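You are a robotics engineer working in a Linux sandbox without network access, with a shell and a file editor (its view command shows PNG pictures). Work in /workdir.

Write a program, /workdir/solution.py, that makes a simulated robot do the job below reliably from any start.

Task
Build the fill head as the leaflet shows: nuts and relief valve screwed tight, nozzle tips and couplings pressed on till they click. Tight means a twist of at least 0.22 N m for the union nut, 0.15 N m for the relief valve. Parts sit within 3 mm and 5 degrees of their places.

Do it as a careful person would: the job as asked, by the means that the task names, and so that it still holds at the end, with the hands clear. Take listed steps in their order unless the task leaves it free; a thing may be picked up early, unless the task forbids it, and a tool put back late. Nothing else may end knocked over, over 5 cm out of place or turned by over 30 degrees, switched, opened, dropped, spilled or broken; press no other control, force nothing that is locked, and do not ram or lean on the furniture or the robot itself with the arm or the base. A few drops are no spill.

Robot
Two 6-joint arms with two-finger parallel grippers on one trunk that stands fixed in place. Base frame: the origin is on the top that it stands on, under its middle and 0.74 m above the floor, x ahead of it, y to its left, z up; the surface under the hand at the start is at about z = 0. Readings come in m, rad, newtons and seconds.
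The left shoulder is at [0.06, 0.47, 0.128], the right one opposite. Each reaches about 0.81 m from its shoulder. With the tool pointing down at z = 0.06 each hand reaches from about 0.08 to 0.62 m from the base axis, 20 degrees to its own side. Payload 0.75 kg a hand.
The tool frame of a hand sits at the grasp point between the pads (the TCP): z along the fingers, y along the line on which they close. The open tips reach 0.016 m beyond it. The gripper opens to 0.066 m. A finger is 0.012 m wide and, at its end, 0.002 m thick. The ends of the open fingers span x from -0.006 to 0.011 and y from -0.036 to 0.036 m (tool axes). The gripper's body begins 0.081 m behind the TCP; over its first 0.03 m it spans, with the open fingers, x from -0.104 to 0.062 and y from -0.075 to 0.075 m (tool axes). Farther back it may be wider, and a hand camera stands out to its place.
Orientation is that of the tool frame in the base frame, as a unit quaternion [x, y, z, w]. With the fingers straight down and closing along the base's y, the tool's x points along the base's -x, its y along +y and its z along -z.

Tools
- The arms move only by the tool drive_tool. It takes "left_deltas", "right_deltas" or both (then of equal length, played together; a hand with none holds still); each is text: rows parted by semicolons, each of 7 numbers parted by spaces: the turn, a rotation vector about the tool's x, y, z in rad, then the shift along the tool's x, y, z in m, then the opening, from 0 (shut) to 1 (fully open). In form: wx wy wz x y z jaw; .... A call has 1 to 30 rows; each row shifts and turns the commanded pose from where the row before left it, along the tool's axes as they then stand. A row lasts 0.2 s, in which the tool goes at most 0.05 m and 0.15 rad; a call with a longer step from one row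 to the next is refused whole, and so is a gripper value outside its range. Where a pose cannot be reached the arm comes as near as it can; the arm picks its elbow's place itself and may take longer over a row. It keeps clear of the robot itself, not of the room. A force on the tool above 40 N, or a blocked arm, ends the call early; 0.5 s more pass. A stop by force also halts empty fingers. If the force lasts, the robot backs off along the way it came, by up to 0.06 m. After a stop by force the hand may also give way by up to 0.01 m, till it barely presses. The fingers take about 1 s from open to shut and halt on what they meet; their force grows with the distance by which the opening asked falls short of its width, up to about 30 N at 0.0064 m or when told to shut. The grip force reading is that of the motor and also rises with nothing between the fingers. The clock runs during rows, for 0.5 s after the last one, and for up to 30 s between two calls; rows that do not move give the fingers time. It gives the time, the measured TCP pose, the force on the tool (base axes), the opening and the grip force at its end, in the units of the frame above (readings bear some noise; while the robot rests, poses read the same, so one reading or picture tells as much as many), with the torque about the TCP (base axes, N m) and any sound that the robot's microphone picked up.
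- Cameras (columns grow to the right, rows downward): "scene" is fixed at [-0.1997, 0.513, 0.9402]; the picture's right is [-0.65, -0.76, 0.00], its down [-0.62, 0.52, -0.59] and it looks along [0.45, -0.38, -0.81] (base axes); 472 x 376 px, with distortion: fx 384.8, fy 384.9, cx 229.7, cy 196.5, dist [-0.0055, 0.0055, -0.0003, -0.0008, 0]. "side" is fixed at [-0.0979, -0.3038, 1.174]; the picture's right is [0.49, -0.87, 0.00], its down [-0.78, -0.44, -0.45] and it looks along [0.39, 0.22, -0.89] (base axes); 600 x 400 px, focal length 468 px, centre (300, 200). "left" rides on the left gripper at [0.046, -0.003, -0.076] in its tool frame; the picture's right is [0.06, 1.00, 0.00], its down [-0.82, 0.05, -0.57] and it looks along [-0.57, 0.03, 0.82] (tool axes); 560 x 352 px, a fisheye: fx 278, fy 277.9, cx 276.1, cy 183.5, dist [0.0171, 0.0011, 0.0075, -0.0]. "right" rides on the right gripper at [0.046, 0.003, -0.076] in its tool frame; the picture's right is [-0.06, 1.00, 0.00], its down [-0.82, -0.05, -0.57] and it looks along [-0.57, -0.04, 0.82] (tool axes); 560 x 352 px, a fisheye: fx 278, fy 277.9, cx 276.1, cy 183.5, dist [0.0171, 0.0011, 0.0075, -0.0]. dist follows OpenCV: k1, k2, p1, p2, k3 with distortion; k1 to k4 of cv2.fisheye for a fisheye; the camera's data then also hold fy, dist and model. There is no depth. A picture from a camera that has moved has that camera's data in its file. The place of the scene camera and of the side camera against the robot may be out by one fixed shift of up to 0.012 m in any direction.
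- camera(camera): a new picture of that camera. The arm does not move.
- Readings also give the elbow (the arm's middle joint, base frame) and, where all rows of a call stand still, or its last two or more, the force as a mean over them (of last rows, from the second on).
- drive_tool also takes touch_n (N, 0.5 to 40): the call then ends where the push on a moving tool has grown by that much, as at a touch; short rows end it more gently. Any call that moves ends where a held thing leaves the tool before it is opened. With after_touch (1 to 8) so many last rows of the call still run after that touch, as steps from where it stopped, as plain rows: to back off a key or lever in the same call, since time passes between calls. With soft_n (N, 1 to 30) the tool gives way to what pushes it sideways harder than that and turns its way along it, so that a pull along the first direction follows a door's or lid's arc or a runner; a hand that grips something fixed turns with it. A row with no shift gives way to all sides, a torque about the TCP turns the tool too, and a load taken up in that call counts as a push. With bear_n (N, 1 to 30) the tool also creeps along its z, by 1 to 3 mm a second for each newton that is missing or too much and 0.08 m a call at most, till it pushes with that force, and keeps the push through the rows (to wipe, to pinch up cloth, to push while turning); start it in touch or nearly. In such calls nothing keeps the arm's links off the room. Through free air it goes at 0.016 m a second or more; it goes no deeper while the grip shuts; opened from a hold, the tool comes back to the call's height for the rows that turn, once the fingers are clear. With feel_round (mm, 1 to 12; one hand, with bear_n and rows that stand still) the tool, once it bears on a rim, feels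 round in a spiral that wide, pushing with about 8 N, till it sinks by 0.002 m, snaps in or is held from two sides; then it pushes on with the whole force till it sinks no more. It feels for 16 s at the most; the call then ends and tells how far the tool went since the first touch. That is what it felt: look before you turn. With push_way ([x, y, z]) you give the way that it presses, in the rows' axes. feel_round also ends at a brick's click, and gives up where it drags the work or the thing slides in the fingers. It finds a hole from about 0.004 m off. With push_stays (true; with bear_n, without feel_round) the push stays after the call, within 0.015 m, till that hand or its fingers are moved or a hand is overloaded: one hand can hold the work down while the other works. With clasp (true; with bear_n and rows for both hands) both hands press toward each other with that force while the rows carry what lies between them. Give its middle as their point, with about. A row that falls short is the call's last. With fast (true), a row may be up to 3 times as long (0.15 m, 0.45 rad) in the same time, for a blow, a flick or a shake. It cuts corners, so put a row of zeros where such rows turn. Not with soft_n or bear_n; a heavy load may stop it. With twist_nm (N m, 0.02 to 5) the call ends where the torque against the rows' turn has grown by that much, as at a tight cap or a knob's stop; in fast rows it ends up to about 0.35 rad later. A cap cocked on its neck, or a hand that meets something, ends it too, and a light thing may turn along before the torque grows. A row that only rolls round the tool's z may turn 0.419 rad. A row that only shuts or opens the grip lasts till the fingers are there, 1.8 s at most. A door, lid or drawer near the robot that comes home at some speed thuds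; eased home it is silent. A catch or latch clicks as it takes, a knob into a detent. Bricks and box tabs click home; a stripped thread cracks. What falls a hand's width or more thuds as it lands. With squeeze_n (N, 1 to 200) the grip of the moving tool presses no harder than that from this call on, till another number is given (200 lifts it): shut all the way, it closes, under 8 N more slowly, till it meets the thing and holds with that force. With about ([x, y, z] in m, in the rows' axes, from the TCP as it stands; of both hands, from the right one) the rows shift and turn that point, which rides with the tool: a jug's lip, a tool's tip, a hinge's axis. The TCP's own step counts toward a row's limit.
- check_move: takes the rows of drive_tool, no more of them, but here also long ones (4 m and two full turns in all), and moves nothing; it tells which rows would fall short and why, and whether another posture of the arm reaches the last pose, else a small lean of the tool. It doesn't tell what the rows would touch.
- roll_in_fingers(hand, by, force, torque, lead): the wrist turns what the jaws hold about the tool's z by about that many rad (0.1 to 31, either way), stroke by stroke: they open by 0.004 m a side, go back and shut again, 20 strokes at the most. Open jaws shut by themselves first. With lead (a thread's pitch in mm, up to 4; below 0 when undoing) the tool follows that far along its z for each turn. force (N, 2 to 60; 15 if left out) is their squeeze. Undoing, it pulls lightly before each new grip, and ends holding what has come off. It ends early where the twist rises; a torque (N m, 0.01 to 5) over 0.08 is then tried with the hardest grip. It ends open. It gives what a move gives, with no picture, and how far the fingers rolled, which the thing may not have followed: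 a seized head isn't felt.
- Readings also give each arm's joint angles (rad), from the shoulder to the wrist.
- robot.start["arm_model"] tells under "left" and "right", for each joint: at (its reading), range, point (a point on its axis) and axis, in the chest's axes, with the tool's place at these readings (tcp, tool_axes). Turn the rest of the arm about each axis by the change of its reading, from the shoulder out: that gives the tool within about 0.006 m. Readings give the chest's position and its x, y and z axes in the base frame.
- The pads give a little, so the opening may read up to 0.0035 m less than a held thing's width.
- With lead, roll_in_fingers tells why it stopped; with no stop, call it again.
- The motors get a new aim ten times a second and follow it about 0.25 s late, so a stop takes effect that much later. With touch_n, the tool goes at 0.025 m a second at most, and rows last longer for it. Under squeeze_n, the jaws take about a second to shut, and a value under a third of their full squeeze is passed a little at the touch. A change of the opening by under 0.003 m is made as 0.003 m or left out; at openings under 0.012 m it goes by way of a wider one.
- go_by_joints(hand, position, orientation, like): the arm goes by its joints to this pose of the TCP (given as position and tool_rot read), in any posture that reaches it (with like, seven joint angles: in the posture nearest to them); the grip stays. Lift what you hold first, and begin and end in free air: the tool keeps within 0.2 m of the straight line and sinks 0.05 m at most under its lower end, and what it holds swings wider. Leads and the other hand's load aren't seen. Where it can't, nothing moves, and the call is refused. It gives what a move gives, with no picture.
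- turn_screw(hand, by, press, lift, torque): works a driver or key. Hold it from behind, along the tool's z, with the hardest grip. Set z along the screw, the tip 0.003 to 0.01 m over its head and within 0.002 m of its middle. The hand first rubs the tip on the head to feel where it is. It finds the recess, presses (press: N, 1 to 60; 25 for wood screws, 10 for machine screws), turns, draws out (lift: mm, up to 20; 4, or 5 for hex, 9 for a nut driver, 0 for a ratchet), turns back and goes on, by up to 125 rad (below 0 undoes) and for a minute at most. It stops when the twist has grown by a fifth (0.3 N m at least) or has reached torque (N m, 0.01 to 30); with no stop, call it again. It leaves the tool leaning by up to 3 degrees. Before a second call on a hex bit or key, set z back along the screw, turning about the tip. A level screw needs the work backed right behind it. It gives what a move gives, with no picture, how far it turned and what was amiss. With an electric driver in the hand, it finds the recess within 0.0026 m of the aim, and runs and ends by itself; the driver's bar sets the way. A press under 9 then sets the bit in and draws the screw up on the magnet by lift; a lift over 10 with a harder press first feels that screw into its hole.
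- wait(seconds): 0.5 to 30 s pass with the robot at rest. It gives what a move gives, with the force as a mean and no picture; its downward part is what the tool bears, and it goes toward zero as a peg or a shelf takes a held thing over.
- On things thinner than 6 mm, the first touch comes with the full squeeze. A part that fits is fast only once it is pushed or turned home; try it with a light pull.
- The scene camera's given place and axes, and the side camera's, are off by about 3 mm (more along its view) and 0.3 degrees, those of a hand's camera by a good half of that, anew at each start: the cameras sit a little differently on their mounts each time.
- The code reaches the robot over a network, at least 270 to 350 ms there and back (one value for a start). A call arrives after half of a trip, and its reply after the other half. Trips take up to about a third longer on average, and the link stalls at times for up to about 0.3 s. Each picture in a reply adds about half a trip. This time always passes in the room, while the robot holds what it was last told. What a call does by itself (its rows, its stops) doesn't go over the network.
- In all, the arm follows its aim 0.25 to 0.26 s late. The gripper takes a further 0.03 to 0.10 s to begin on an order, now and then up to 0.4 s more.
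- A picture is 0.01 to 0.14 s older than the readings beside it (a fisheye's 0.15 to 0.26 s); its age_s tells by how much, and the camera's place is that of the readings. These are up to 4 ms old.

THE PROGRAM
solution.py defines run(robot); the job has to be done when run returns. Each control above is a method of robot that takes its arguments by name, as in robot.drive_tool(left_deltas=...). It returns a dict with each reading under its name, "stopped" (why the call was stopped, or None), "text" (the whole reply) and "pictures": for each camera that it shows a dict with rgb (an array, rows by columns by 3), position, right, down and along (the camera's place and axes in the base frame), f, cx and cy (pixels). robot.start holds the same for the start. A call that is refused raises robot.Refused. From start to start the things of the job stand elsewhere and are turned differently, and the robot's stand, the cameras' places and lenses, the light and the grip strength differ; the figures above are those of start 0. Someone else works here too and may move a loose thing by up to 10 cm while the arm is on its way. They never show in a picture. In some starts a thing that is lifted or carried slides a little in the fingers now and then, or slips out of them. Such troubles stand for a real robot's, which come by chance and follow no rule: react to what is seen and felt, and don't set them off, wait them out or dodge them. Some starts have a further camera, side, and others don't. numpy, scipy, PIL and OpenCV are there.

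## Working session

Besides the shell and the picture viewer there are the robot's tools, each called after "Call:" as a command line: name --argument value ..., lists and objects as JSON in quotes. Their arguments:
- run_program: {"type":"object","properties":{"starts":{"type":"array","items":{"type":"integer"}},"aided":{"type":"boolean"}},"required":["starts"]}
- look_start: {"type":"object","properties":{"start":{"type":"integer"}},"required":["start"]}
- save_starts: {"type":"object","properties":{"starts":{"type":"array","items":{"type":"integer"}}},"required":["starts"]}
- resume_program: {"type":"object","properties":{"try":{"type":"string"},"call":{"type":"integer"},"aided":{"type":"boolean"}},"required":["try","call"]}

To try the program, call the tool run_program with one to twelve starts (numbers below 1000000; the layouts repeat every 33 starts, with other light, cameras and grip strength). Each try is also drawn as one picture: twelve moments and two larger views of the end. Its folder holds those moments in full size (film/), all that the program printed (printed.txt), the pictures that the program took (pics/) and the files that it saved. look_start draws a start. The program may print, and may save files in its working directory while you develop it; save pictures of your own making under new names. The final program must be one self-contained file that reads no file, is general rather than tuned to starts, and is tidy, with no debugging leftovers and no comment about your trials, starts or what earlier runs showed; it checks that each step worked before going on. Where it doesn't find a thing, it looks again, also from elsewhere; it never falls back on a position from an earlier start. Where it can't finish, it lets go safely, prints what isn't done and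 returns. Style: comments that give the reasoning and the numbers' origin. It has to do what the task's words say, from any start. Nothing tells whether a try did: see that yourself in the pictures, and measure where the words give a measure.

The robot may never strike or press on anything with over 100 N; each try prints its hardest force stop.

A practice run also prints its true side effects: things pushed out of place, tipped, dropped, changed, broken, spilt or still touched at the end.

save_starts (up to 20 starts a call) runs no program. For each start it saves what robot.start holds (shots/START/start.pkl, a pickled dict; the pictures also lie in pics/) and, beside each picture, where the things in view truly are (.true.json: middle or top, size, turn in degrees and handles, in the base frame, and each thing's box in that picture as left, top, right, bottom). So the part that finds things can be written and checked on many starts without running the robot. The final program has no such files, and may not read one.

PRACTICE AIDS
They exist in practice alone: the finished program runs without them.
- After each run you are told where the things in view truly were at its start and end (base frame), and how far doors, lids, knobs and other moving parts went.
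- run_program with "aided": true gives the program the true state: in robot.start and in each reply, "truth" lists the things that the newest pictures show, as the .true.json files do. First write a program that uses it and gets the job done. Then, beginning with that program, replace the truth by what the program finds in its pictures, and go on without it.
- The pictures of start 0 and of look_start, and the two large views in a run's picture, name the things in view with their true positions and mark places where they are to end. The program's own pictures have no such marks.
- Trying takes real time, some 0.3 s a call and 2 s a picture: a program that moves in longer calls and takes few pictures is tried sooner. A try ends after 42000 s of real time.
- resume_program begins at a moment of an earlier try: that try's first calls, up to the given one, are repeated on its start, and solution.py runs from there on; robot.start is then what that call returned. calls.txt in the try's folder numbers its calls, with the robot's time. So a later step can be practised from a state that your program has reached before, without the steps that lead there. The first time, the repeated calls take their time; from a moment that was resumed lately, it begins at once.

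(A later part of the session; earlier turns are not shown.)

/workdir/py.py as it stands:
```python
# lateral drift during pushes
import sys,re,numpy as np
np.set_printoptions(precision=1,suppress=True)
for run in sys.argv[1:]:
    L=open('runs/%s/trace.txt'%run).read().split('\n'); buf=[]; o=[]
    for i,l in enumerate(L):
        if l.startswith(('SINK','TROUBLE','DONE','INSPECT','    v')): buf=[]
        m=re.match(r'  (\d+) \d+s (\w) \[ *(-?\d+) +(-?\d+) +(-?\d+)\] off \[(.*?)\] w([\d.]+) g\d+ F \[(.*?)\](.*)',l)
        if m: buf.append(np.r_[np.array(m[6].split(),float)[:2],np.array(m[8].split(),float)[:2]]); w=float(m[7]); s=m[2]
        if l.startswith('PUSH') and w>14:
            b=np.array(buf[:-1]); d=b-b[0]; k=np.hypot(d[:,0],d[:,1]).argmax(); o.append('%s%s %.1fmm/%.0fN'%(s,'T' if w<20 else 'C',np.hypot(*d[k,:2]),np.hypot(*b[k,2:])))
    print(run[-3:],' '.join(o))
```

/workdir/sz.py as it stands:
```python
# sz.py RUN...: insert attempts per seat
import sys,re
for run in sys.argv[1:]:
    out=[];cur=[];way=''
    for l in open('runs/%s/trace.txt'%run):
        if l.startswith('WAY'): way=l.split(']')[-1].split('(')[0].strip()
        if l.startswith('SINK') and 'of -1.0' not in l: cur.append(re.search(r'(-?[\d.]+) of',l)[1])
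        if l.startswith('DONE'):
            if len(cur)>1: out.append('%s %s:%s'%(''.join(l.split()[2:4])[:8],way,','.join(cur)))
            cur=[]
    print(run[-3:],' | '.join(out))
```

Call:
run_program --starts '[29,30,31,32,88,42,43,44]'

```text
start 29: the program ran to its end; ended at 4135 s after 1973 calls; force stops 0; side effects: none; picture: runs/047_start29/film.png
truly, at the start (base frame, m): fill tube middle [0.282, 0.266, 0.066], turned -54.0 degrees; can bell middle [0.216, -0.367, 0.015], turned -123.0 degrees; fill tube middle [0.308, 0.23, 0.066], turned -54.0 degrees; can bell middle [0.434, -0.108, 0.015], turned 124.0 degrees; fill tube middle [0.335, 0.193, 0.066], turned -54.0 degrees; can bell middle [0.468, -0.259, 0.015], turned -143.0 degrees; fill tube middle [0.362, 0.157, 0.066], turned -54.0 degrees; can bell middle [0.235, -0.579, 0.015], turned 157.0 degrees; union nut middle [0.452, 0.186, 0.009], turned -33.0 degrees; nozzle tip middle [0.378, -0.339, 0.009], turned 0.0 degrees; union nut middle [0.394, 0.356, 0.009], turned 7.0 degrees; nozzle tip middle [0.239, -0.288, 0.009], turned -26.0 degrees; union nut middle [0.212, 0.06, 0.009], turned 141.0 degrees; nozzle tip middle [0.295, -0.381, 0.009], turned 67.0 degrees; union nut middle [0.188, 0.255, 0.009], turned -30.0 degrees; nozzle tip middle [0.497, -0.479, 0.009], turned -75.0 degrees
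truly, at the end (base frame, m): fill tube middle [0.332, 0.025, 0.102], turned -72.0 degrees; can bell middle [0.331, -0.044, 0.081], turned -92.0 degrees; fill tube middle [0.332, -0.045, 0.102], turned -141.0 degrees; can bell middle [0.332, -0.185, 0.081], turned 121.0 degrees; fill tube middle [0.332, -0.116, 0.102], turned 45.0 degrees; can bell middle [0.332, -0.116, 0.081], turned -120.0 degrees; fill tube middle [0.332, -0.185, 0.102], turned 45.0 degrees; can bell middle [0.333, 0.025, 0.081], turned -75.0 degrees; union nut middle [0.332, 0.025, 0.057], turned 139.0 degrees; nozzle tip middle [0.332, -0.116, 0.16], turned -20.0 degrees; union nut middle [0.332, -0.045, 0.057], turned -160.0 degrees; nozzle tip middle [0.332, -0.185, 0.16], turned 66.0 degrees; union nut middle [0.332, -0.185, 0.057], turned 116.0 degrees; nozzle tip middle [0.332, -0.045, 0.16], turned -18.0 degrees; union nut middle [0.332, -0.115, 0.057], turned 52.0 degrees; nozzle tip middle [0.332, 0.025, 0.16], turned -58.0 degrees
union nut 3: the union nut has slipped out of the fingers
can bell 1: the can bell 1 doesn't go on
nozzle tip 1: the nozzle tip is not where it was
nozzle tip 1: the nozzle tip is not where it was
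The fill head is complete.

start 30: the program ran to its end; ended at 2789 s after 1396 calls; force stops 0; side effects: none; picture: runs/047_start30/film.png
truly, at the start (base frame, m): fill tube middle [0.375, 0.365, 0.066], turned -106.0 degrees; can bell middle [0.331, -0.285, 0.015], turned -116.0 degrees; fill tube middle [0.362, 0.322, 0.066], turned -106.0 degrees; can bell middle [0.134, -0.027, 0.015], turned -136.0 degrees; fill tube middle [0.35, 0.279, 0.066], turned -106.0 degrees; can bell middle [0.212, -0.425, 0.015], turned -29.0 degrees; fill tube middle [0.337, 0.235, 0.066], turned -106.0 degrees; can bell middle [0.459, -0.234, 0.015], turned -177.0 degrees; union nut middle [0.404, 0.018, 0.009], turned 132.0 degrees; nozzle tip middle [0.433, -0.453, 0.009], turned -61.0 degrees; union nut middle [0.152, 0.192, 0.009], turned -18.0 degrees; nozzle tip middle [0.259, -0.357, 0.009], turned 121.0 degrees; union nut middle [0.222, 0.472, 0.009], turned 14.0 degrees; nozzle tip middle [0.424, -0.332, 0.009], turned 1.0 degrees; union nut middle [0.466, 0.243, 0.009], turned -135.0 degrees; nozzle tip middle [0.169, -0.274, 0.009], turned 61.0 degrees
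truly, at the end (base frame, m): fill tube middle [0.332, 0.075, 0.102], turned -140.0 degrees; can bell middle [0.332, -0.135, 0.081], turned -92.0 degrees; fill tube middle [0.332, 0.005, 0.102], turned -138.0 degrees; can bell middle [0.332, -0.064, 0.081], turned -152.0 degrees; fill tube middle [0.332, -0.065, 0.102], turned -128.0 degrees; can bell middle [0.332, 0.075, 0.081], turned -113.0 degrees; fill tube middle [0.332, -0.135, 0.102], turned -174.0 degrees; can bell middle [0.332, 0.005, 0.081], turned -146.0 degrees; union nut middle [0.332, -0.135, 0.057], turned -165.0 degrees; nozzle tip middle [0.332, 0.075, 0.16], turned 4.0 degrees; union nut middle [0.332, -0.065, 0.057], turned 67.0 degrees; nozzle tip middle [0.332, 0.005, 0.16], turned 54.0 degrees; union nut middle [0.332, 0.075, 0.057], turned 24.0 degrees; nozzle tip middle [0.332, -0.065, 0.16], turned 26.0 degrees; union nut middle [0.332, 0.005, 0.057], turned 177.0 degrees; nozzle tip middle [0.332, -0.135, 0.16], turned 4.0 degrees
union nut 2: the union nut has slipped out of the fingers
The fill head is complete.

start 31: the program ran to its end; ended at 4191 s after 1898 calls; force stops 0; side effects: none; picture: runs/047_start31/film.png
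truly, at the start (base frame, m): fill tube middle [0.409, 0.292, 0.066], turned -125.0 degrees; can bell middle [0.414, -0.129, 0.015], turned 94.0 degrees; fill tube middle [0.383, 0.256, 0.066], turned -125.0 degrees; can bell middle [0.345, -0.491, 0.015], turned -77.0 degrees; fill tube middle [0.357, 0.219, 0.066], turned -125.0 degrees; can bell middle [0.516, -0.267, 0.015], turned -80.0 degrees; fill tube middle [0.331, 0.183, 0.066], turned -125.0 degrees; can bell middle [0.491, -0.476, 0.015], turned 24.0 degrees; union nut middle [0.155, -0.033, 0.009], turned 174.0 degrees; nozzle tip middle [0.379, -0.416, 0.009], turned 149.0 degrees; union nut middle [0.223, -0.072, 0.009], turned 52.0 degrees; nozzle tip middle [0.476, -0.206, 0.009], turned 176.0 degrees; union nut middle [0.211, 0.159, 0.009], turned -144.0 degrees; nozzle tip middle [0.268, -0.423, 0.009], turned 127.0 degrees; union nut middle [0.12, 0.223, 0.009], turned 117.0 degrees; nozzle tip middle [0.143, -0.274, 0.009], turned 61.0 degrees
truly, at the end (base frame, m): fill tube middle [0.332, 0.025, 0.102], turned -156.0 degrees; can bell middle [0.333, -0.185, 0.081], turned 98.0 degrees; fill tube middle [0.332, -0.046, 0.102], turned -161.0 degrees; can bell middle [0.332, -0.046, 0.081], turned -15.0 degrees; fill tube middle [0.332, -0.115, 0.102], turned -180.0 degrees; can bell middle [0.332, -0.115, 0.081], turned -45.0 degrees; fill tube middle [0.332, -0.185, 0.102], turned -26.0 degrees; can bell middle [0.332, 0.025, 0.081], turned 79.0 degrees; union nut middle [0.332, -0.115, 0.057], turned -133.0 degrees; nozzle tip middle [0.332, -0.046, 0.16], turned 44.0 degrees; union nut middle [0.332, -0.185, 0.057], turned 134.0 degrees; nozzle tip middle [0.332, -0.115, 0.16],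 turned -65.0 degrees; union nut middle [0.332, -0.045, 0.057], turned 128.0 degrees; nozzle tip middle [0.332, 0.025, 0.16], turned 120.0 degrees; union nut middle [0.332, 0.025, 0.057], turned 69.0 degrees; nozzle tip middle [0.332, -0.186, 0.16], turned 123.0 degrees
grey coupling on GAS: there is no coupling that a hand can bring
grey coupling on GAS: there is no coupling that a hand can bring
grey coupling on GAS: there is no coupling that a hand can bring
grey coupling on GAS: there is no coupling that a hand can bring
grey coupling on GAS: there is no coupling that a hand can bring
grey coupling on GAS: there is no coupling that a hand can bring
grey coupling on GAS: there is no coupling that a hand can bring
grey coupling on GAS: there is no coupling that a hand can bring
Not done: grey coupling on GAS, black coupling on BEER

start 32: the program ran to its end; ended at 2691 s after 1295 calls; force stops 0; side effects: none; picture: runs/047_start32/film.png
truly, at the start (base frame, m): fill tube middle [0.47, 0.352, 0.066], turned -101.0 degrees; can bell middle [0.442, -0.172, 0.015], turned -52.0 degrees; fill tube middle [0.462, 0.308, 0.066], turned -101.0 degrees; can bell middle [0.475, -0.362, 0.015], turned -128.0 degrees; fill tube middle [0.453, 0.264, 0.066], turned -101.0 degrees; can bell middle [0.288, -0.219, 0.015], turned 98.0 degrees; fill tube middle [0.444, 0.22, 0.066], turned -101.0 degrees; can bell middle [0.326, -0.474, 0.015], turned -145.0 degrees; union nut middle [0.399, -0.041, 0.009], turned 180.0 degrees; nozzle tip middle [0.307, -0.335, 0.009], turned 122.0 degrees; union nut middle [0.394, 0.053, 0.009], turned -5.0 degrees; nozzle tip middle [0.205, -0.025, 0.009], turned 159.0 degrees; union nut middle [0.274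, 0.443, 0.009], turned 153.0 degrees; nozzle tip middle [0.217, -0.24, 0.009], turned -47.0 degrees; union nut middle [0.425, 0.49, 0.009], turned -46.0 degrees; nozzle tip middle [0.403, -0.333, 0.009], turned 78.0 degrees
truly, at the end (base frame, m): fill tube middle [0.332, 0.125, 0.102], turned -144.0 degrees; can bell middle [0.332, -0.085, 0.081], turned -34.0 degrees; fill tube middle [0.332, 0.055, 0.102], turned -140.0 degrees; can bell middle [0.331, 0.055, 0.081], turned 144.0 degrees; fill tube middle [0.332, -0.015, 0.102], turned -152.0 degrees; can bell middle [0.333, -0.015, 0.081], turned 108.0 degrees; fill tube middle [0.332, -0.085, 0.102], turned -158.0 degrees; can bell middle [0.332, 0.124, 0.081], turned -35.0 degrees; union nut middle [0.332, -0.085, 0.057], turned 148.0 degrees; nozzle tip middle [0.332, 0.055, 0.16], turned 7.0 degrees; union nut middle [0.332, -0.015, 0.057], turned 119.0 degrees; nozzle tip middle [0.332, -0.085, 0.16], turned -7.0 degrees; union nut middle [0.332, 0.055, 0.057], turned -93.0 degrees; nozzle tip middle [0.332, -0.015, 0.16], turned 59.0 degrees; union nut middle [0.332, 0.125, 0.057], turned 9.0 degrees; nozzle tip middle [0.332, 0.125, 0.16], turned 20.0 degrees
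The fill head is complete.

start 88: the program ran to its end; ended at 2810 s after 1375 calls; force stops 0; side effects: none; picture: runs/047_start88/film.png
truly, at the start (base frame, m): fill tube middle [0.326, 0.395, 0.066], turned -92.0 degrees; can bell middle [0.54, -0.4, 0.015], turned 113.0 degrees; fill tube middle [0.324, 0.35, 0.066], turned -92.0 degrees; can bell middle [0.42, -0.362, 0.015], turned 9.0 degrees; fill tube middle [0.322, 0.305, 0.066], turned -92.0 degrees; can bell middle [0.441, 0.116, 0.015], turned 166.0 degrees; fill tube middle [0.32, 0.26, 0.066], turned -92.0 degrees; can bell middle [0.115, -0.321, 0.015], turned 36.0 degrees; union nut middle [0.463, 0.219, 0.009], turned 151.0 degrees; nozzle tip middle [0.331, -0.278, 0.009], turned 100.0 degrees; union nut middle [0.202, 0.061, 0.009], turned 136.0 degrees; nozzle tip middle [0.433, -0.101, 0.009], turned -14.0 degrees; union nut middle [0.422, 0.378, 0.009], turned -104.0 degrees; nozzle tip middle [0.377, -0.226, 0.009], turned -36.0 degrees; union nut middle [0.268, 0.469, 0.009], turned -1.0 degrees; nozzle tip middle [0.317, -0.44, 0.009], turned 151.0 degrees
truly, at the end (base frame, m): fill tube middle [0.332, 0.125, 0.102], turned -133.0 degrees; can bell middle [0.332, 0.125, 0.081], turned -157.0 degrees; fill tube middle [0.332, 0.055, 0.102], turned -141.0 degrees; can bell middle [0.331, -0.015, 0.081], turned 47.0 degrees; fill tube middle [0.332, -0.015, 0.102], turned -149.0 degrees; can bell middle [0.331, -0.086, 0.081], turned -111.0 degrees; fill tube middle [0.332, -0.085, 0.102], turned -168.0 degrees; can bell middle [0.331, 0.055, 0.081], turned -113.0 degrees; union nut middle [0.332, -0.015, 0.057], turned 156.0 degrees; nozzle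 tip middle [0.332, 0.055, 0.16], turned -51.0 degrees; union nut middle [0.332, -0.085, 0.057], turned 121.0 degrees; nozzle tip middle [0.331, -0.016, 0.16], turned -142.0 degrees; union nut middle [0.332, 0.055, 0.057], turned 134.0 degrees; nozzle tip middle [0.332, -0.086, 0.16], turned 75.0 degrees; union nut middle [0.332, 0.125, 0.057], turned 176.0 degrees; nozzle tip middle [0.332, 0.125, 0.16], turned -12.0 degrees
The fill head is complete.

start 42: the program ran to its end; ended at 2703 s after 1225 calls; force stops 0; side effects: none; picture: runs/047_start42/film.png
truly, at the start (base frame, m): fill tube middle [0.336, 0.347, 0.066], turned -70.0 degrees; can bell middle [0.448, -0.074, 0.015], turned -33.0 degrees; fill tube middle [0.352, 0.305, 0.066], turned -70.0 degrees; can bell middle [0.246, -0.402, 0.015], turned -57.0 degrees; fill tube middle [0.367, 0.263, 0.066], turned -70.0 degrees; can bell middle [0.639, -0.444, 0.015], turned -149.0 degrees; fill tube middle [0.383, 0.221, 0.066], turned -70.0 degrees; can bell middle [0.344, -0.336, 0.015], turned -18.0 degrees; union nut middle [0.566, 0.119, 0.009], turned 63.0 degrees; nozzle tip middle [0.449, -0.382, 0.009], turned 147.0 degrees; union nut middle [0.208, -0.147, 0.009], turned 103.0 degrees; nozzle tip middle [0.135, -0.14, 0.009], turned 143.0 degrees; union nut middle [0.156, 0.235, 0.009], turned 109.0 degrees; nozzle tip middle [0.506, -0.297, 0.009], turned 125.0 degrees; union nut middle [0.598, 0.26, 0.009], turned -37.0 degrees; nozzle tip middle [0.235, -0.492, 0.009], turned 48.0 degrees
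truly, at the end (base frame, m): fill tube middle [0.332, 0.025, 0.102], turned -110.0 degrees; can bell middle [0.332, -0.115, 0.081], turned -16.0 degrees; fill tube middle [0.332, -0.045, 0.102], turned -148.0 degrees; can bell middle [0.332, -0.045, 0.081], turned -15.0 degrees; fill tube middle [0.332, -0.115, 0.102], turned 17.0 degrees; can bell middle [0.332, 0.025, 0.081], turned -110.0 degrees; fill tube middle [0.332, -0.185, 0.102], turned 5.0 degrees; can bell middle [0.332, -0.185, 0.081], turned -4.0 degrees; union nut middle [0.332, -0.115, 0.057], turned 10.0 degrees; nozzle tip middle [0.332, -0.045, 0.16], turned 37.0 degrees; union nut middle [0.332, -0.185, 0.057], turned 147.0 degrees; nozzle tip middle [0.332, -0.115, 0.16], turned 25.0 degrees; union nut middle [0.332, -0.045, 0.057], turned 30.0 degrees; nozzle tip middle [0.332, -0.185, 0.16], turned -65.0 degrees; union nut middle [0.332, 0.025, 0.057], turned -77.0 degrees; nozzle tip middle [0.332, 0.025, 0.16], turned 53.0 degrees
The fill head is complete.

start 43: the program ran to its end; ended at 3352 s after 1608 calls; force stops 0; side effects: none; picture: runs/047_start43/film.png
truly, at the start (base frame, m): fill tube middle [0.423, 0.382, 0.066], turned -67.0 degrees; can bell middle [0.261, -0.224, 0.015], turned 87.0 degrees; fill tube middle [0.44, 0.34, 0.066], turned -67.0 degrees; can bell middle [0.479, -0.171, 0.015], turned -70.0 degrees; fill tube middle [0.457, 0.299, 0.066], turned -67.0 degrees; can bell middle [0.398, -0.05, 0.015], turned 173.0 degrees; fill tube middle [0.475, 0.257, 0.066], turned -67.0 degrees; can bell middle [0.513, -0.337, 0.015], turned 63.0 degrees; union nut middle [0.223, 0.333, 0.009], turned -64.0 degrees; nozzle tip middle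 [0.422, -0.366, 0.009], turned 159.0 degrees; union nut middle [0.394, 0.077, 0.009], turned 115.0 degrees; nozzle tip middle [0.188, -0.135, 0.009], turned -75.0 degrees; union nut middle [0.438, 0.166, 0.009], turned 92.0 degrees; nozzle tip middle [0.609, -0.319, 0.009], turned -22.0 degrees; union nut middle [0.322, 0.475, 0.009], turned -17.0 degrees; nozzle tip middle [0.408, -0.313, 0.009], turned -73.0 degrees
truly, at the end (base frame, m): fill tube middle [0.332, 0.125, 0.102], turned -110.0 degrees; can bell middle [0.331, 0.055, 0.081], turned -22.0 degrees; fill tube middle [0.332, 0.055, 0.102], turned -91.0 degrees; can bell middle [0.332, -0.016, 0.081], turned -51.0 degrees; fill tube middle [0.332, -0.016, 0.102], turned -78.0 degrees; can bell middle [0.333, -0.085, 0.081], turned -135.0 degrees; fill tube middle [0.332, -0.085, 0.102], turned -161.0 degrees; can bell middle [0.333, 0.126, 0.081], turned 161.0 degrees; union nut middle [0.332, 0.055, 0.057], turned -66.0 degrees; nozzle tip middle [0.332, 0.055, 0.16], turned -1.0 degrees; union nut middle [0.332, -0.085, 0.057], turned -124.0 degrees; nozzle tip middle [0.332, -0.085, 0.16], turned 45.0 degrees; union nut middle [0.332, -0.015, 0.057], turned -126.0 degrees; nozzle tip middle [0.332, 0.125, 0.16], turned 10.0 degrees; union nut middle [0.332, 0.125, 0.057], turned -81.0 degrees; nozzle tip middle [0.332, -0.016, 0.16], turned -45.0 degrees
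union nut 3: the union nut is not where it was
The fill head is complete.

start 44: the program ran to its end; ended at 3430 s after 1705 calls; force stops 3, the hardest at 42 N; side effects: none; picture: runs/047_start44/film.png
truly, at the start (base frame, m): fill tube middle [0.423, 0.403, 0.066], turned -60.0 degrees; can bell middle [0.411, -0.013, 0.015], turned -100.0 degrees; fill tube middle [0.445, 0.364, 0.066], turned -60.0 degrees; can bell middle [0.404, -0.098, 0.015], turned 114.0 degrees; fill tube middle [0.468, 0.325, 0.066], turned -60.0 degrees; can bell middle [0.183, -0.072, 0.015], turned -101.0 degrees; fill tube middle [0.49, 0.286, 0.066], turned -60.0 degrees; can bell middle [0.261, -0.372, 0.015], turned -83.0 degrees; union nut middle [0.433, 0.066, 0.009], turned 121.0 degrees; nozzle tip middle [0.283, -0.197, 0.009], turned 97.0 degrees; union nut middle [0.154, 0.149, 0.009], turned 102.0 degrees; nozzle tip middle [0.505, -0.212, 0.009], turned -111.0 degrees; union nut middle [0.284, 0.254, 0.009], turned -155.0 degrees; nozzle tip middle [0.269, -0.315, 0.009], turned 3.0 degrees; union nut middle [0.073, 0.121, 0.009], turned -161.0 degrees; nozzle tip middle [0.436, -0.356, 0.009], turned -19.0 degrees
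truly, at the end (base frame, m): fill tube middle [0.332, 0.125, 0.102], turned -96.0 degrees; can bell middle [0.332, -0.015, 0.081], turned 32.0 degrees; fill tube middle [0.332, 0.055, 0.102], turned -84.0 degrees; can bell middle [0.332, -0.084, 0.081], turned 160.0 degrees; fill tube middle [0.332, -0.015, 0.102], turned -78.0 degrees; can bell middle [0.333, 0.055, 0.081], turned -84.0 degrees; fill tube middle [0.331, -0.085, 0.102], turned -157.0 degrees; can bell middle [0.332, 0.125, 0.081], turned -20.0 degrees; union nut middle [0.332, -0.085, 0.057], turned 94.0 degrees; nozzle tip middle [0.331, -0.085, 0.16], turned 7.0 degrees; union nut middle [0.332, -0.015, 0.057], turned 13.0 degrees; nozzle tip middle [0.332, -0.015, 0.16], turned 124.0 degrees; union nut middle [0.332, 0.055, 0.057], turned 131.0 degrees; nozzle tip middle [0.332, 0.055, 0.16], turned -163.0 degrees; union nut middle [0.332, 0.125, 0.057], turned 138.0 degrees; nozzle tip middle [0.332, 0.125, 0.16], turned 3.0 degrees
nozzle tip 3: the nozzle tip 3 has come off
nozzle tip 3: the nozzle tip has slipped out of the fingers
The fill head is complete.
```

```bash
cd /workdir; rm -rf runs/*/pics; grep -E "^TROUBLE" runs/047_start*/trace.txt | sed -E 's/runs\///; s/\/trace.txt:TROUBLE//' | cut -c1-150 | uniq -c; grep -E "^STOCK|part coupl|^WAY (grey|rem)" runs/047_start31/trace.txt | cut -c1-150 | head -24; python sz.py 047_start{29,30,31,32,88,42,43,44}; python py.py 047_start{29,30,31,32,88,42,43,44}
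```

```text
      1 047_start29 the union nut has slipped out of the fingers < check_load send follow travel go_to
      1 047_start29 the can bell 1 doesn't go on < insert fit bring step assemble
      2 047_start29 the nozzle tip is not where it was < sight_loose take bring step assemble
      1 047_start30 the union nut has slipped out of the fingers < check_load send follow travel go_to
      8 047_start31 there is no coupling that a hand can bring < next_leg bring step assemble run
      1 047_start43 the union nut is not where it was < sight_loose take bring step assemble
      1 047_start44 the nozzle tip 3 isn't seen on its seat < gauge inspect press step assemble
      1 047_start44 the nozzle tip 3 has come off < press step assemble run run
      1 047_start44 the nozzle tip 3 isn't seen on its seat < gauge inspect recover assemble run
      1 047_start44 the nozzle tip has slipped out of the fingers < check_load send follow push fit
STOCK 105 242s cpu 40 mem 267 views 14..48 missing ['coupling'] rack 1 leaflet 2
   part coupling [ 466. -607.   12.] tilt 95 shade 1.55
STOCK 180 440s cpu 81 mem 369 views 14..84 missing ['coupling'] rack 1 leaflet 2
   part coupling [ 466. -607.   13.] tilt 95 shade 1.55
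STOCK 254 635s cpu 127 mem 478 views 14..120 missing [] rack 1 leaflet 2
   part coupling [ 467. -606.   13.] tilt 95 shade 1.55
   part coupling [ 267. -178.   50.] tilt 1 shade 1.84
WAY removal coupling [ 267. -178.   50.] None
WAY removal relief valve [ 345. -275.   11.] ('right', '90/292/0.5', '3.7', array([162.,  60.]))
WAY removal coupling [ 267. -178.   50.] None
WAY removal coupling [ 267. -178.   50.] None
WAY removal coupling [ 267. -178.   50.] None
WAY removal coupling [ 267. -178.   50.] None
WAY removal coupling [ 267. -178.   50.] None
WAY removal coupling [ 267. -178.   50.] None
WAY removal coupling [ 267. -178.   50.] None
WAY removal coupling [ 267. -178.   50.] None
WAY removal coupling [ 267. -178.   50.] None
WAY removal coupling [ 267. -178.   50.] None
WAY removal coupling [ 267. -178.   50.] None
WAY removal coupling [ 267. -178.   50.] None
WAY removal coupling [ 267. -178.   50.] None
WAY removal coupling [ 267. -178.   50.] None
WAY removal coupling [ 267. -178.   50.] None
t29 valve220 r-62:6.1,6.3,4.5,4.7,6.1,-1.1 | tube3 l-37:11.3,0.6 | bell3 r0:5.3,0.6 | bell1 l0:81.1,78.0,81.3,82.2,81.0,81.1,90.8,81.6,91.6,91.0,0.9
t30 bell1 r25:80.8,1.2 | coupling r0:14.0,6.2
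t31 valve369 l62:6.1,5.2,5.7,-0.9
t32 coupling r0:13.8,6.7
t88 
t42 bell1 r12:80.0,-0.7 | coupling r0:15.8,7.9
t43 tube4 l-25:5.4,14.6,6.4,10.7,8.4,4.3 | nut4 l37:109.2,0.1 | bell4 r0:80.9,81.9,80.2,0.3 | bell3 r0:79.5,0.0
t44 valve170 r-62:6.1,-1.1 | nut3 r-25:89.5,-0.3 | bell3 r0:80.1,-0.2 | tip3 r12:16.3,16.2,16.5,16.4,14.2,6.2,8.2 | coupling l-12:13.8,14.1,7.4
t29 rT 2.4mm/7N rT 0.8mm/11N rT 4.6mm/7N lT 2.3mm/17N rC 1.8mm/8N rC 0.5mm/8N
t30 rT 2.4mm/10N rT 5.5mm/2N lT 1.1mm/11N rC 1.7mm/10N lC 2.7mm/8N
t31 rT 3.2mm/11N rT 3.6mm/0N rT 6.6mm/2N lT 1.6mm/17N
t32 rT 0.6mm/3N rT 2.2mm/5N lT 8.6mm/10N lT 1.6mm/7N rC 0.7mm/12N lC 5.7mm/14N
t88 rT 1.6mm/13N rT 7.5mm/6N lT 1.1mm/13N lT 0.7mm/13N rC 3.2mm/12N lC 0.8mm/11N
t42 rT 0.4mm/4N rT 0.2mm/5N rT 4.5mm/7N lT 10.1mm/1N rC 1.0mm/6N rC 0.9mm/3N
t43 rT 0.9mm/8N rT 3.2mm/14N lT 6.1mm/3N lT 0.8mm/11N rC 2.0mm/16N lC 8.7mm/14N
t44 rT 1.7mm/10N rT 10.1mm/13N lT 1.2mm/4N lT 1.8mm/12N rC 8.2mm/17N lC 7.5mm/20N
```

```bash
cd /workdir; ls; wc -l src/*.py; cat build.sh; ls runs | tail -30
```

```text
D.pkl
__pycache__
a1.py
a10.py
a11.py
a12.py
a2.py
a3.py
a4.py
a5.py
a6.py
a7.py
a8.py
a9.py
base0.py
build.sh
bv.py
cv.py
dev.py
dv.py
e1.py
e2.py
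e3.py
e4.py
e5.py
e6.py
e7.py
e8.py
ed.py
ev.sh
fake.py
fitshape.py
fr.py
fv.py
kin0.py
lib.py
off.py
old_press.py
ov.py
pics
pl.py
poses.pkl
pu.py
py.py
pz.py
runs
seg.sh
shots
sk.py
solution.py
src
st.py
start0
sv.py
sw.py
sz.py
t1.py
t10.py
t11.py
t12.py
t13.py
t14.py
t2.py
t20.py
t21.py
t22.py
t23.py
t24.py
t25.py
t26.py
t27.py
t28.py
t3.py
t30.py
t31.py
t32.py
t33.py
t34.py
t35.py
t36.py
t37.py
t38.py
t39.py
t4.py
t40.py
t41.py
t42.py
t5.py
t6.py
t7.py
t8.py
t9.py
tt.sh
util.py
v
x_base.py
x_close.py
x_dev.py
x_drop.py
x_e.py
x_h.py
x_probe.py
x_survey.py
    99 src/10_geometry.py
   127 src/20_shapes.py
   222 src/25_things.py
   213 src/30_camera.py
   212 src/35_plan.py
   306 src/40_arm.py
    91 src/45_space.py
   237 src/50_cell.py
   153 src/55_grasps.py
    93 src/58_ways.py
   178 src/60_hands.py
   159 src/65_fitting.py
   122 src/70_job.py
  2212 total
#!/bin/bash
# usage: build.sh [experiment.py]  -> solution.py (src + experiment) and lib.py (src only)
cd /workdir
python - "$@" <<'PY'
import glob,sys
t="\n\n".join(open(f).read().strip("\n")+"\n" for f in sorted(glob.glob("src/*.py")))
open("lib.py","w").write(t)
for f in sys.argv[1:]: t+="\n\n"+open(f).read()
open("solution.py","w").write(t)
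PY
python -m py_compile solution.py
042_start12
042_start13
042_start14
042_start9
043_start15
043_start16
043_start17
043_start18
043_start19
043_start20
043_start21
043_start22
044_start0
045_start23
045_start24
045_start25
045_start26
045_start27
045_start28
045_start52
045_start55
046_start24
047_start29
047_start30
047_start31
047_start32
047_start42
047_start43
047_start44
047_start88
```

```bash
cd /workdir; cat src/65_fitting.py
```

```text
# --------------------------------------------------------------------------
# Screwing and pressing.
# --------------------------------------------------------------------------

# Spins about a seat: a stroke goes from first to last, and at entry the hand comes and goes.
Swing = namedtuple("Swing", "arm grip first last entry opening")


class Fitter(Hands):
    def turned(self, seat, grip, spin, height):
        """The tool's pose with this grip on a seat's part, at this spin and this height over the seat."""
        return self.seat_pose(seat, height) @ frame(rot_z(spin)) @ invert(grip)

    def swing(self, seat):
        """The longest clockwise stroke that a hand can make round a seat at ease.

        The palm would meet a tube's top, so a nut is gripped aslant, and the next tubes end the stroke.
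        """
        kind, space, swings = seat.kind, Space(self.bodies([seat.part])), []
        opening, spins = kind.girth + 8 * MM, np.radians(np.arange(0, 720, 3))
        for arm, lean in product(self.arms, [0] if kind is VALVE else np.radians([-52, -45, -37, -30, 45, 52])):
            # Straight over a part and on the tool's own axis, the roll joint alone turns it.
            grip = shifted(grip_for(kind, Style(lean))[0], -PAD * X * (lean == 0))

            def clear(spin, height):
                q = arm.joints_for(self.turned(seat, grip, spin, height), False)
                return q is not None and strain(q) < 2 and space.gaps(arm, q, opening).min() > 3.5 * MM

            free = np.tile([clear(spin, 0) and clear(spin, seat.rest) for spin in spins[:len(spins) // 2]], 2)
            labels, count = label(free)
            for run in (spins[labels == k + 1] for k in range(count)):
                inside_out = sorted(run, key=lambda spin: abs(spin - run.mean()))
                entry = next((spin for spin in inside_out
                              if all(clear(spin, h) for h in np.linspace(0, seat.entry + 10 * MM, 5))), None)
                if entry is not None:
                    worst = max(strain(arm.joints_for(self.turned(seat, grip, spin, 0), False)) for spin in run)
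                    swings.append((np.ptp(run) / (1 + worst), Swing(arm, grip, run[-1], run[0], entry, opening)))
        if not swings:
            raise Trouble("no hand can turn the " + seat.name)
        return max(swings, key=lambda each: each[0])[1]

    def stroke(self, seat, swing, end, height, shut, row=0.13, **options):
        """Swing the hand round the seat to this spin, gripping or open, by this angle a row. Gives the angle."""
        arm, middle = swing.arm, (swing.first + swing.last) / 2

        def spin():
            return middle + wrap(heading((arm.tool(arm.aim) @ swing.grip)[:3, 0]) - middle)

        start = spin()
        path = [arm.joints_for(self.turned(seat, swing.grip, each, height))
                for each in np.linspace(start, end, 2 + int(abs(end - start) / row))[1:]]
        arm.jaw = 0 if shut else swing.opening / FULL_OPENING
        arm.follow([q for q in path if q is not None], free=not shut, squeeze_n=FULL_SQUEEZE, **options)
        return start - spin()

    def screw(self, seat):
        """Turn the part stroke by stroke until it is down on its seat and resists with its twist and more."""
        swing = self.swing(seat)
        arm, height = swing.arm, seat.rest
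        self.open_to(arm, swing.opening)
        self.go_to(arm, self.turned(seat, swing.grip, swing.entry, seat.entry + 10 * MM))
        for level in (height + 15 * MM, height):
            self.sight_manifold(arm)
            self.glide(arm, self.turned(seat, swing.grip, swing.entry, level))
        turned, seen_at, met, tight = 0, -np.inf, False, False
        try:
            while not tight:
                self.stroke(seat, swing, swing.first, height, False)
                if turned - seen_at > 2 or met:
                    height, seen_at = np.clip(self.gauge(arm, seat), 0, seat.rest), turned
                # Both threads take three turns and a bit; five leave room for slipping.
                if turned > 5 * 2 * np.pi:
                    raise Trouble("the " + seat.name + " doesn't get tight")
                arm.home_in(self.turned(seat, swing.grip, swing.first, height), PAD, 1.5 * MM)
                # After a stop at speed the hand swings back and may loosen the part, so the last strokes creep.
                # They fit in one call, since each call counts the twist from its own start.
                end, row = (max(swing.last, swing.first - 0.65), 0.025) if met else (swing.last, 0.13)
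                angle = self.stroke(seat, swing, end, height - 1 * MM, True, row, twist_nm=seat.twist + 0.04)
                resisted = "torque" in (arm.reply["stopped"] or "")
                # A tight part stops such a stroke at once.
                turned, met, tight = turned + angle, met or resisted, met and resisted and angle < 0.4
            # The stop is only good to about 0.1 N m. For a margin the stroke goes on till the pads slip, at about 0.5 N m.
            self.stroke(seat, swing, end, height - 1 * MM, True, 0.05)
        finally:
            self.stroke(seat, swing, swing.entry, height, False)
        self.back_out(arm)

    def push(self, arm, seat, home, point):
        """Press down with a point of the tool, harder and harder, till the part has clicked and is home.

        home is the tool's pose with the part seated. The joints are sent ahead by what they will
        give, so the push stays straight; it ends at the robot's own stop of 40 N.
        """
        enough, start, aside = 24 if seat.clicked else 42, arm.miss(home, point), np.zeros(3)
        for force in range(6, 43, 3):
            # What the hand has drifted sideways all the same is steered against.
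            miss = arm.miss(home, point)
            height, aside = -miss[2], np.clip(aside + 0.6 * (miss - start) * [1, 1, 0], -6 * MM, 6 * MM)
            q = arm.joints_for(shifted(home, aside + (height - 1 * MM) * Z))
            if arm.clicked:     # the click comes up to 3 mm short of home
                enough = min(enough, max(force + 3, 24))
            if force > enough or q is None or height < -3 * MM:
                break
            # A joint's friction acts against the load while the part sticks, and against the way down once it moves.
            give, down = arm.yielding(q, point), arm.joints_for(shifted(home, aside + (height - 2 * MM) * Z))
            arm.aim, arm.direction = q, (np.sign(give) + np.sign(give if down is None else down - q)) / 2
            if not arm.follow([q], free=False, load=force * give):
                break
        seat.clicked |= arm.clicked
        self.glide(arm, shifted(home, -arm.miss(home, point)[2] * Z), free=False)

    def best_hold(self, seat, rise, lean_cost=0):
        """The best hold on a seat's part from which the hand can rise this far; another one next time."""
        station = self.seat_station(seat, Space(self.bodies([seat.part])), rise)
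        holds = [hold for how in product(self.arms, STYLES) if (hold := station.hold(*how))]
        if not holds:
            raise Trouble("no hand can get at the " + seat.name)
        hold = min(holds, key=lambda hold: hold.cost + lean_cost * abs(hold.style.lean))
        self.failures[seat.kind, hold.arm, hold.style] += 0.2
        return hold

    def press(self, seat):
        """Press a part home with the fingertips on its shoulder, where they can't slide off it."""
        kind, tips = seat.kind, PAD + 6 * MM * Z
        hold = self.best_hold(seat, seat.rest + kind.length - kind.waist + 24 * MM, 10)
        arm, home = hold.arm, shifted(hold.tool, self.seat_pose(seat, kind.shoulder)[:3, 3] - apply(hold.tool, tips))
        near = shifted(home, (seat.rest + kind.length - kind.shoulder + 3 * MM) * Z)
        self.open_to(arm, 12 * MM)
        self.go_to(arm, shifted(near, 15 * MM * Z))
        for _ in range(2):
            self.sight_manifold(arm)
            self.glide(arm, near)
        arm.home_in(near, tips)
        self.glide(arm, shifted(home, seat.rest * Z), step=7 * MM, free=False)
        arm.clicked = False
        self.push(arm, seat, home, tips)
        self.back_out(arm)
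        if seat.clicked:
            seat.part.pose = self.seat_pose(seat)
        if not self.inspect(seat):
            raise Trouble("the " + seat.name + " has come off")

    def inspect(self, seat):
        """Whether a look from close by shows a part on this seat."""
        rise = seat.entry + 30 * MM
        hold = self.best_hold(seat, rise)
        seat.part = seat.part or Part(seat.kind, self.seat_pose(seat, seat.rest), "fitted")
        self.open_to(hold.arm, hold.opening)
        self.go_to(hold.arm, shifted(hold.tool, rise * Z))
        self.sight_manifold(hold.arm)
        self.glide(hold.arm, shifted(hold.tool, 10 * MM * Z))
        try:
            self.gauge(hold.arm, seat)
        except Trouble:
            seat.part.state, seat.part = "lost", None
        self.back_out(hold.arm)
        if seat.part and seat.part not in self.parts:
            self.parts.append(seat.part)
        return seat.part is not None
```

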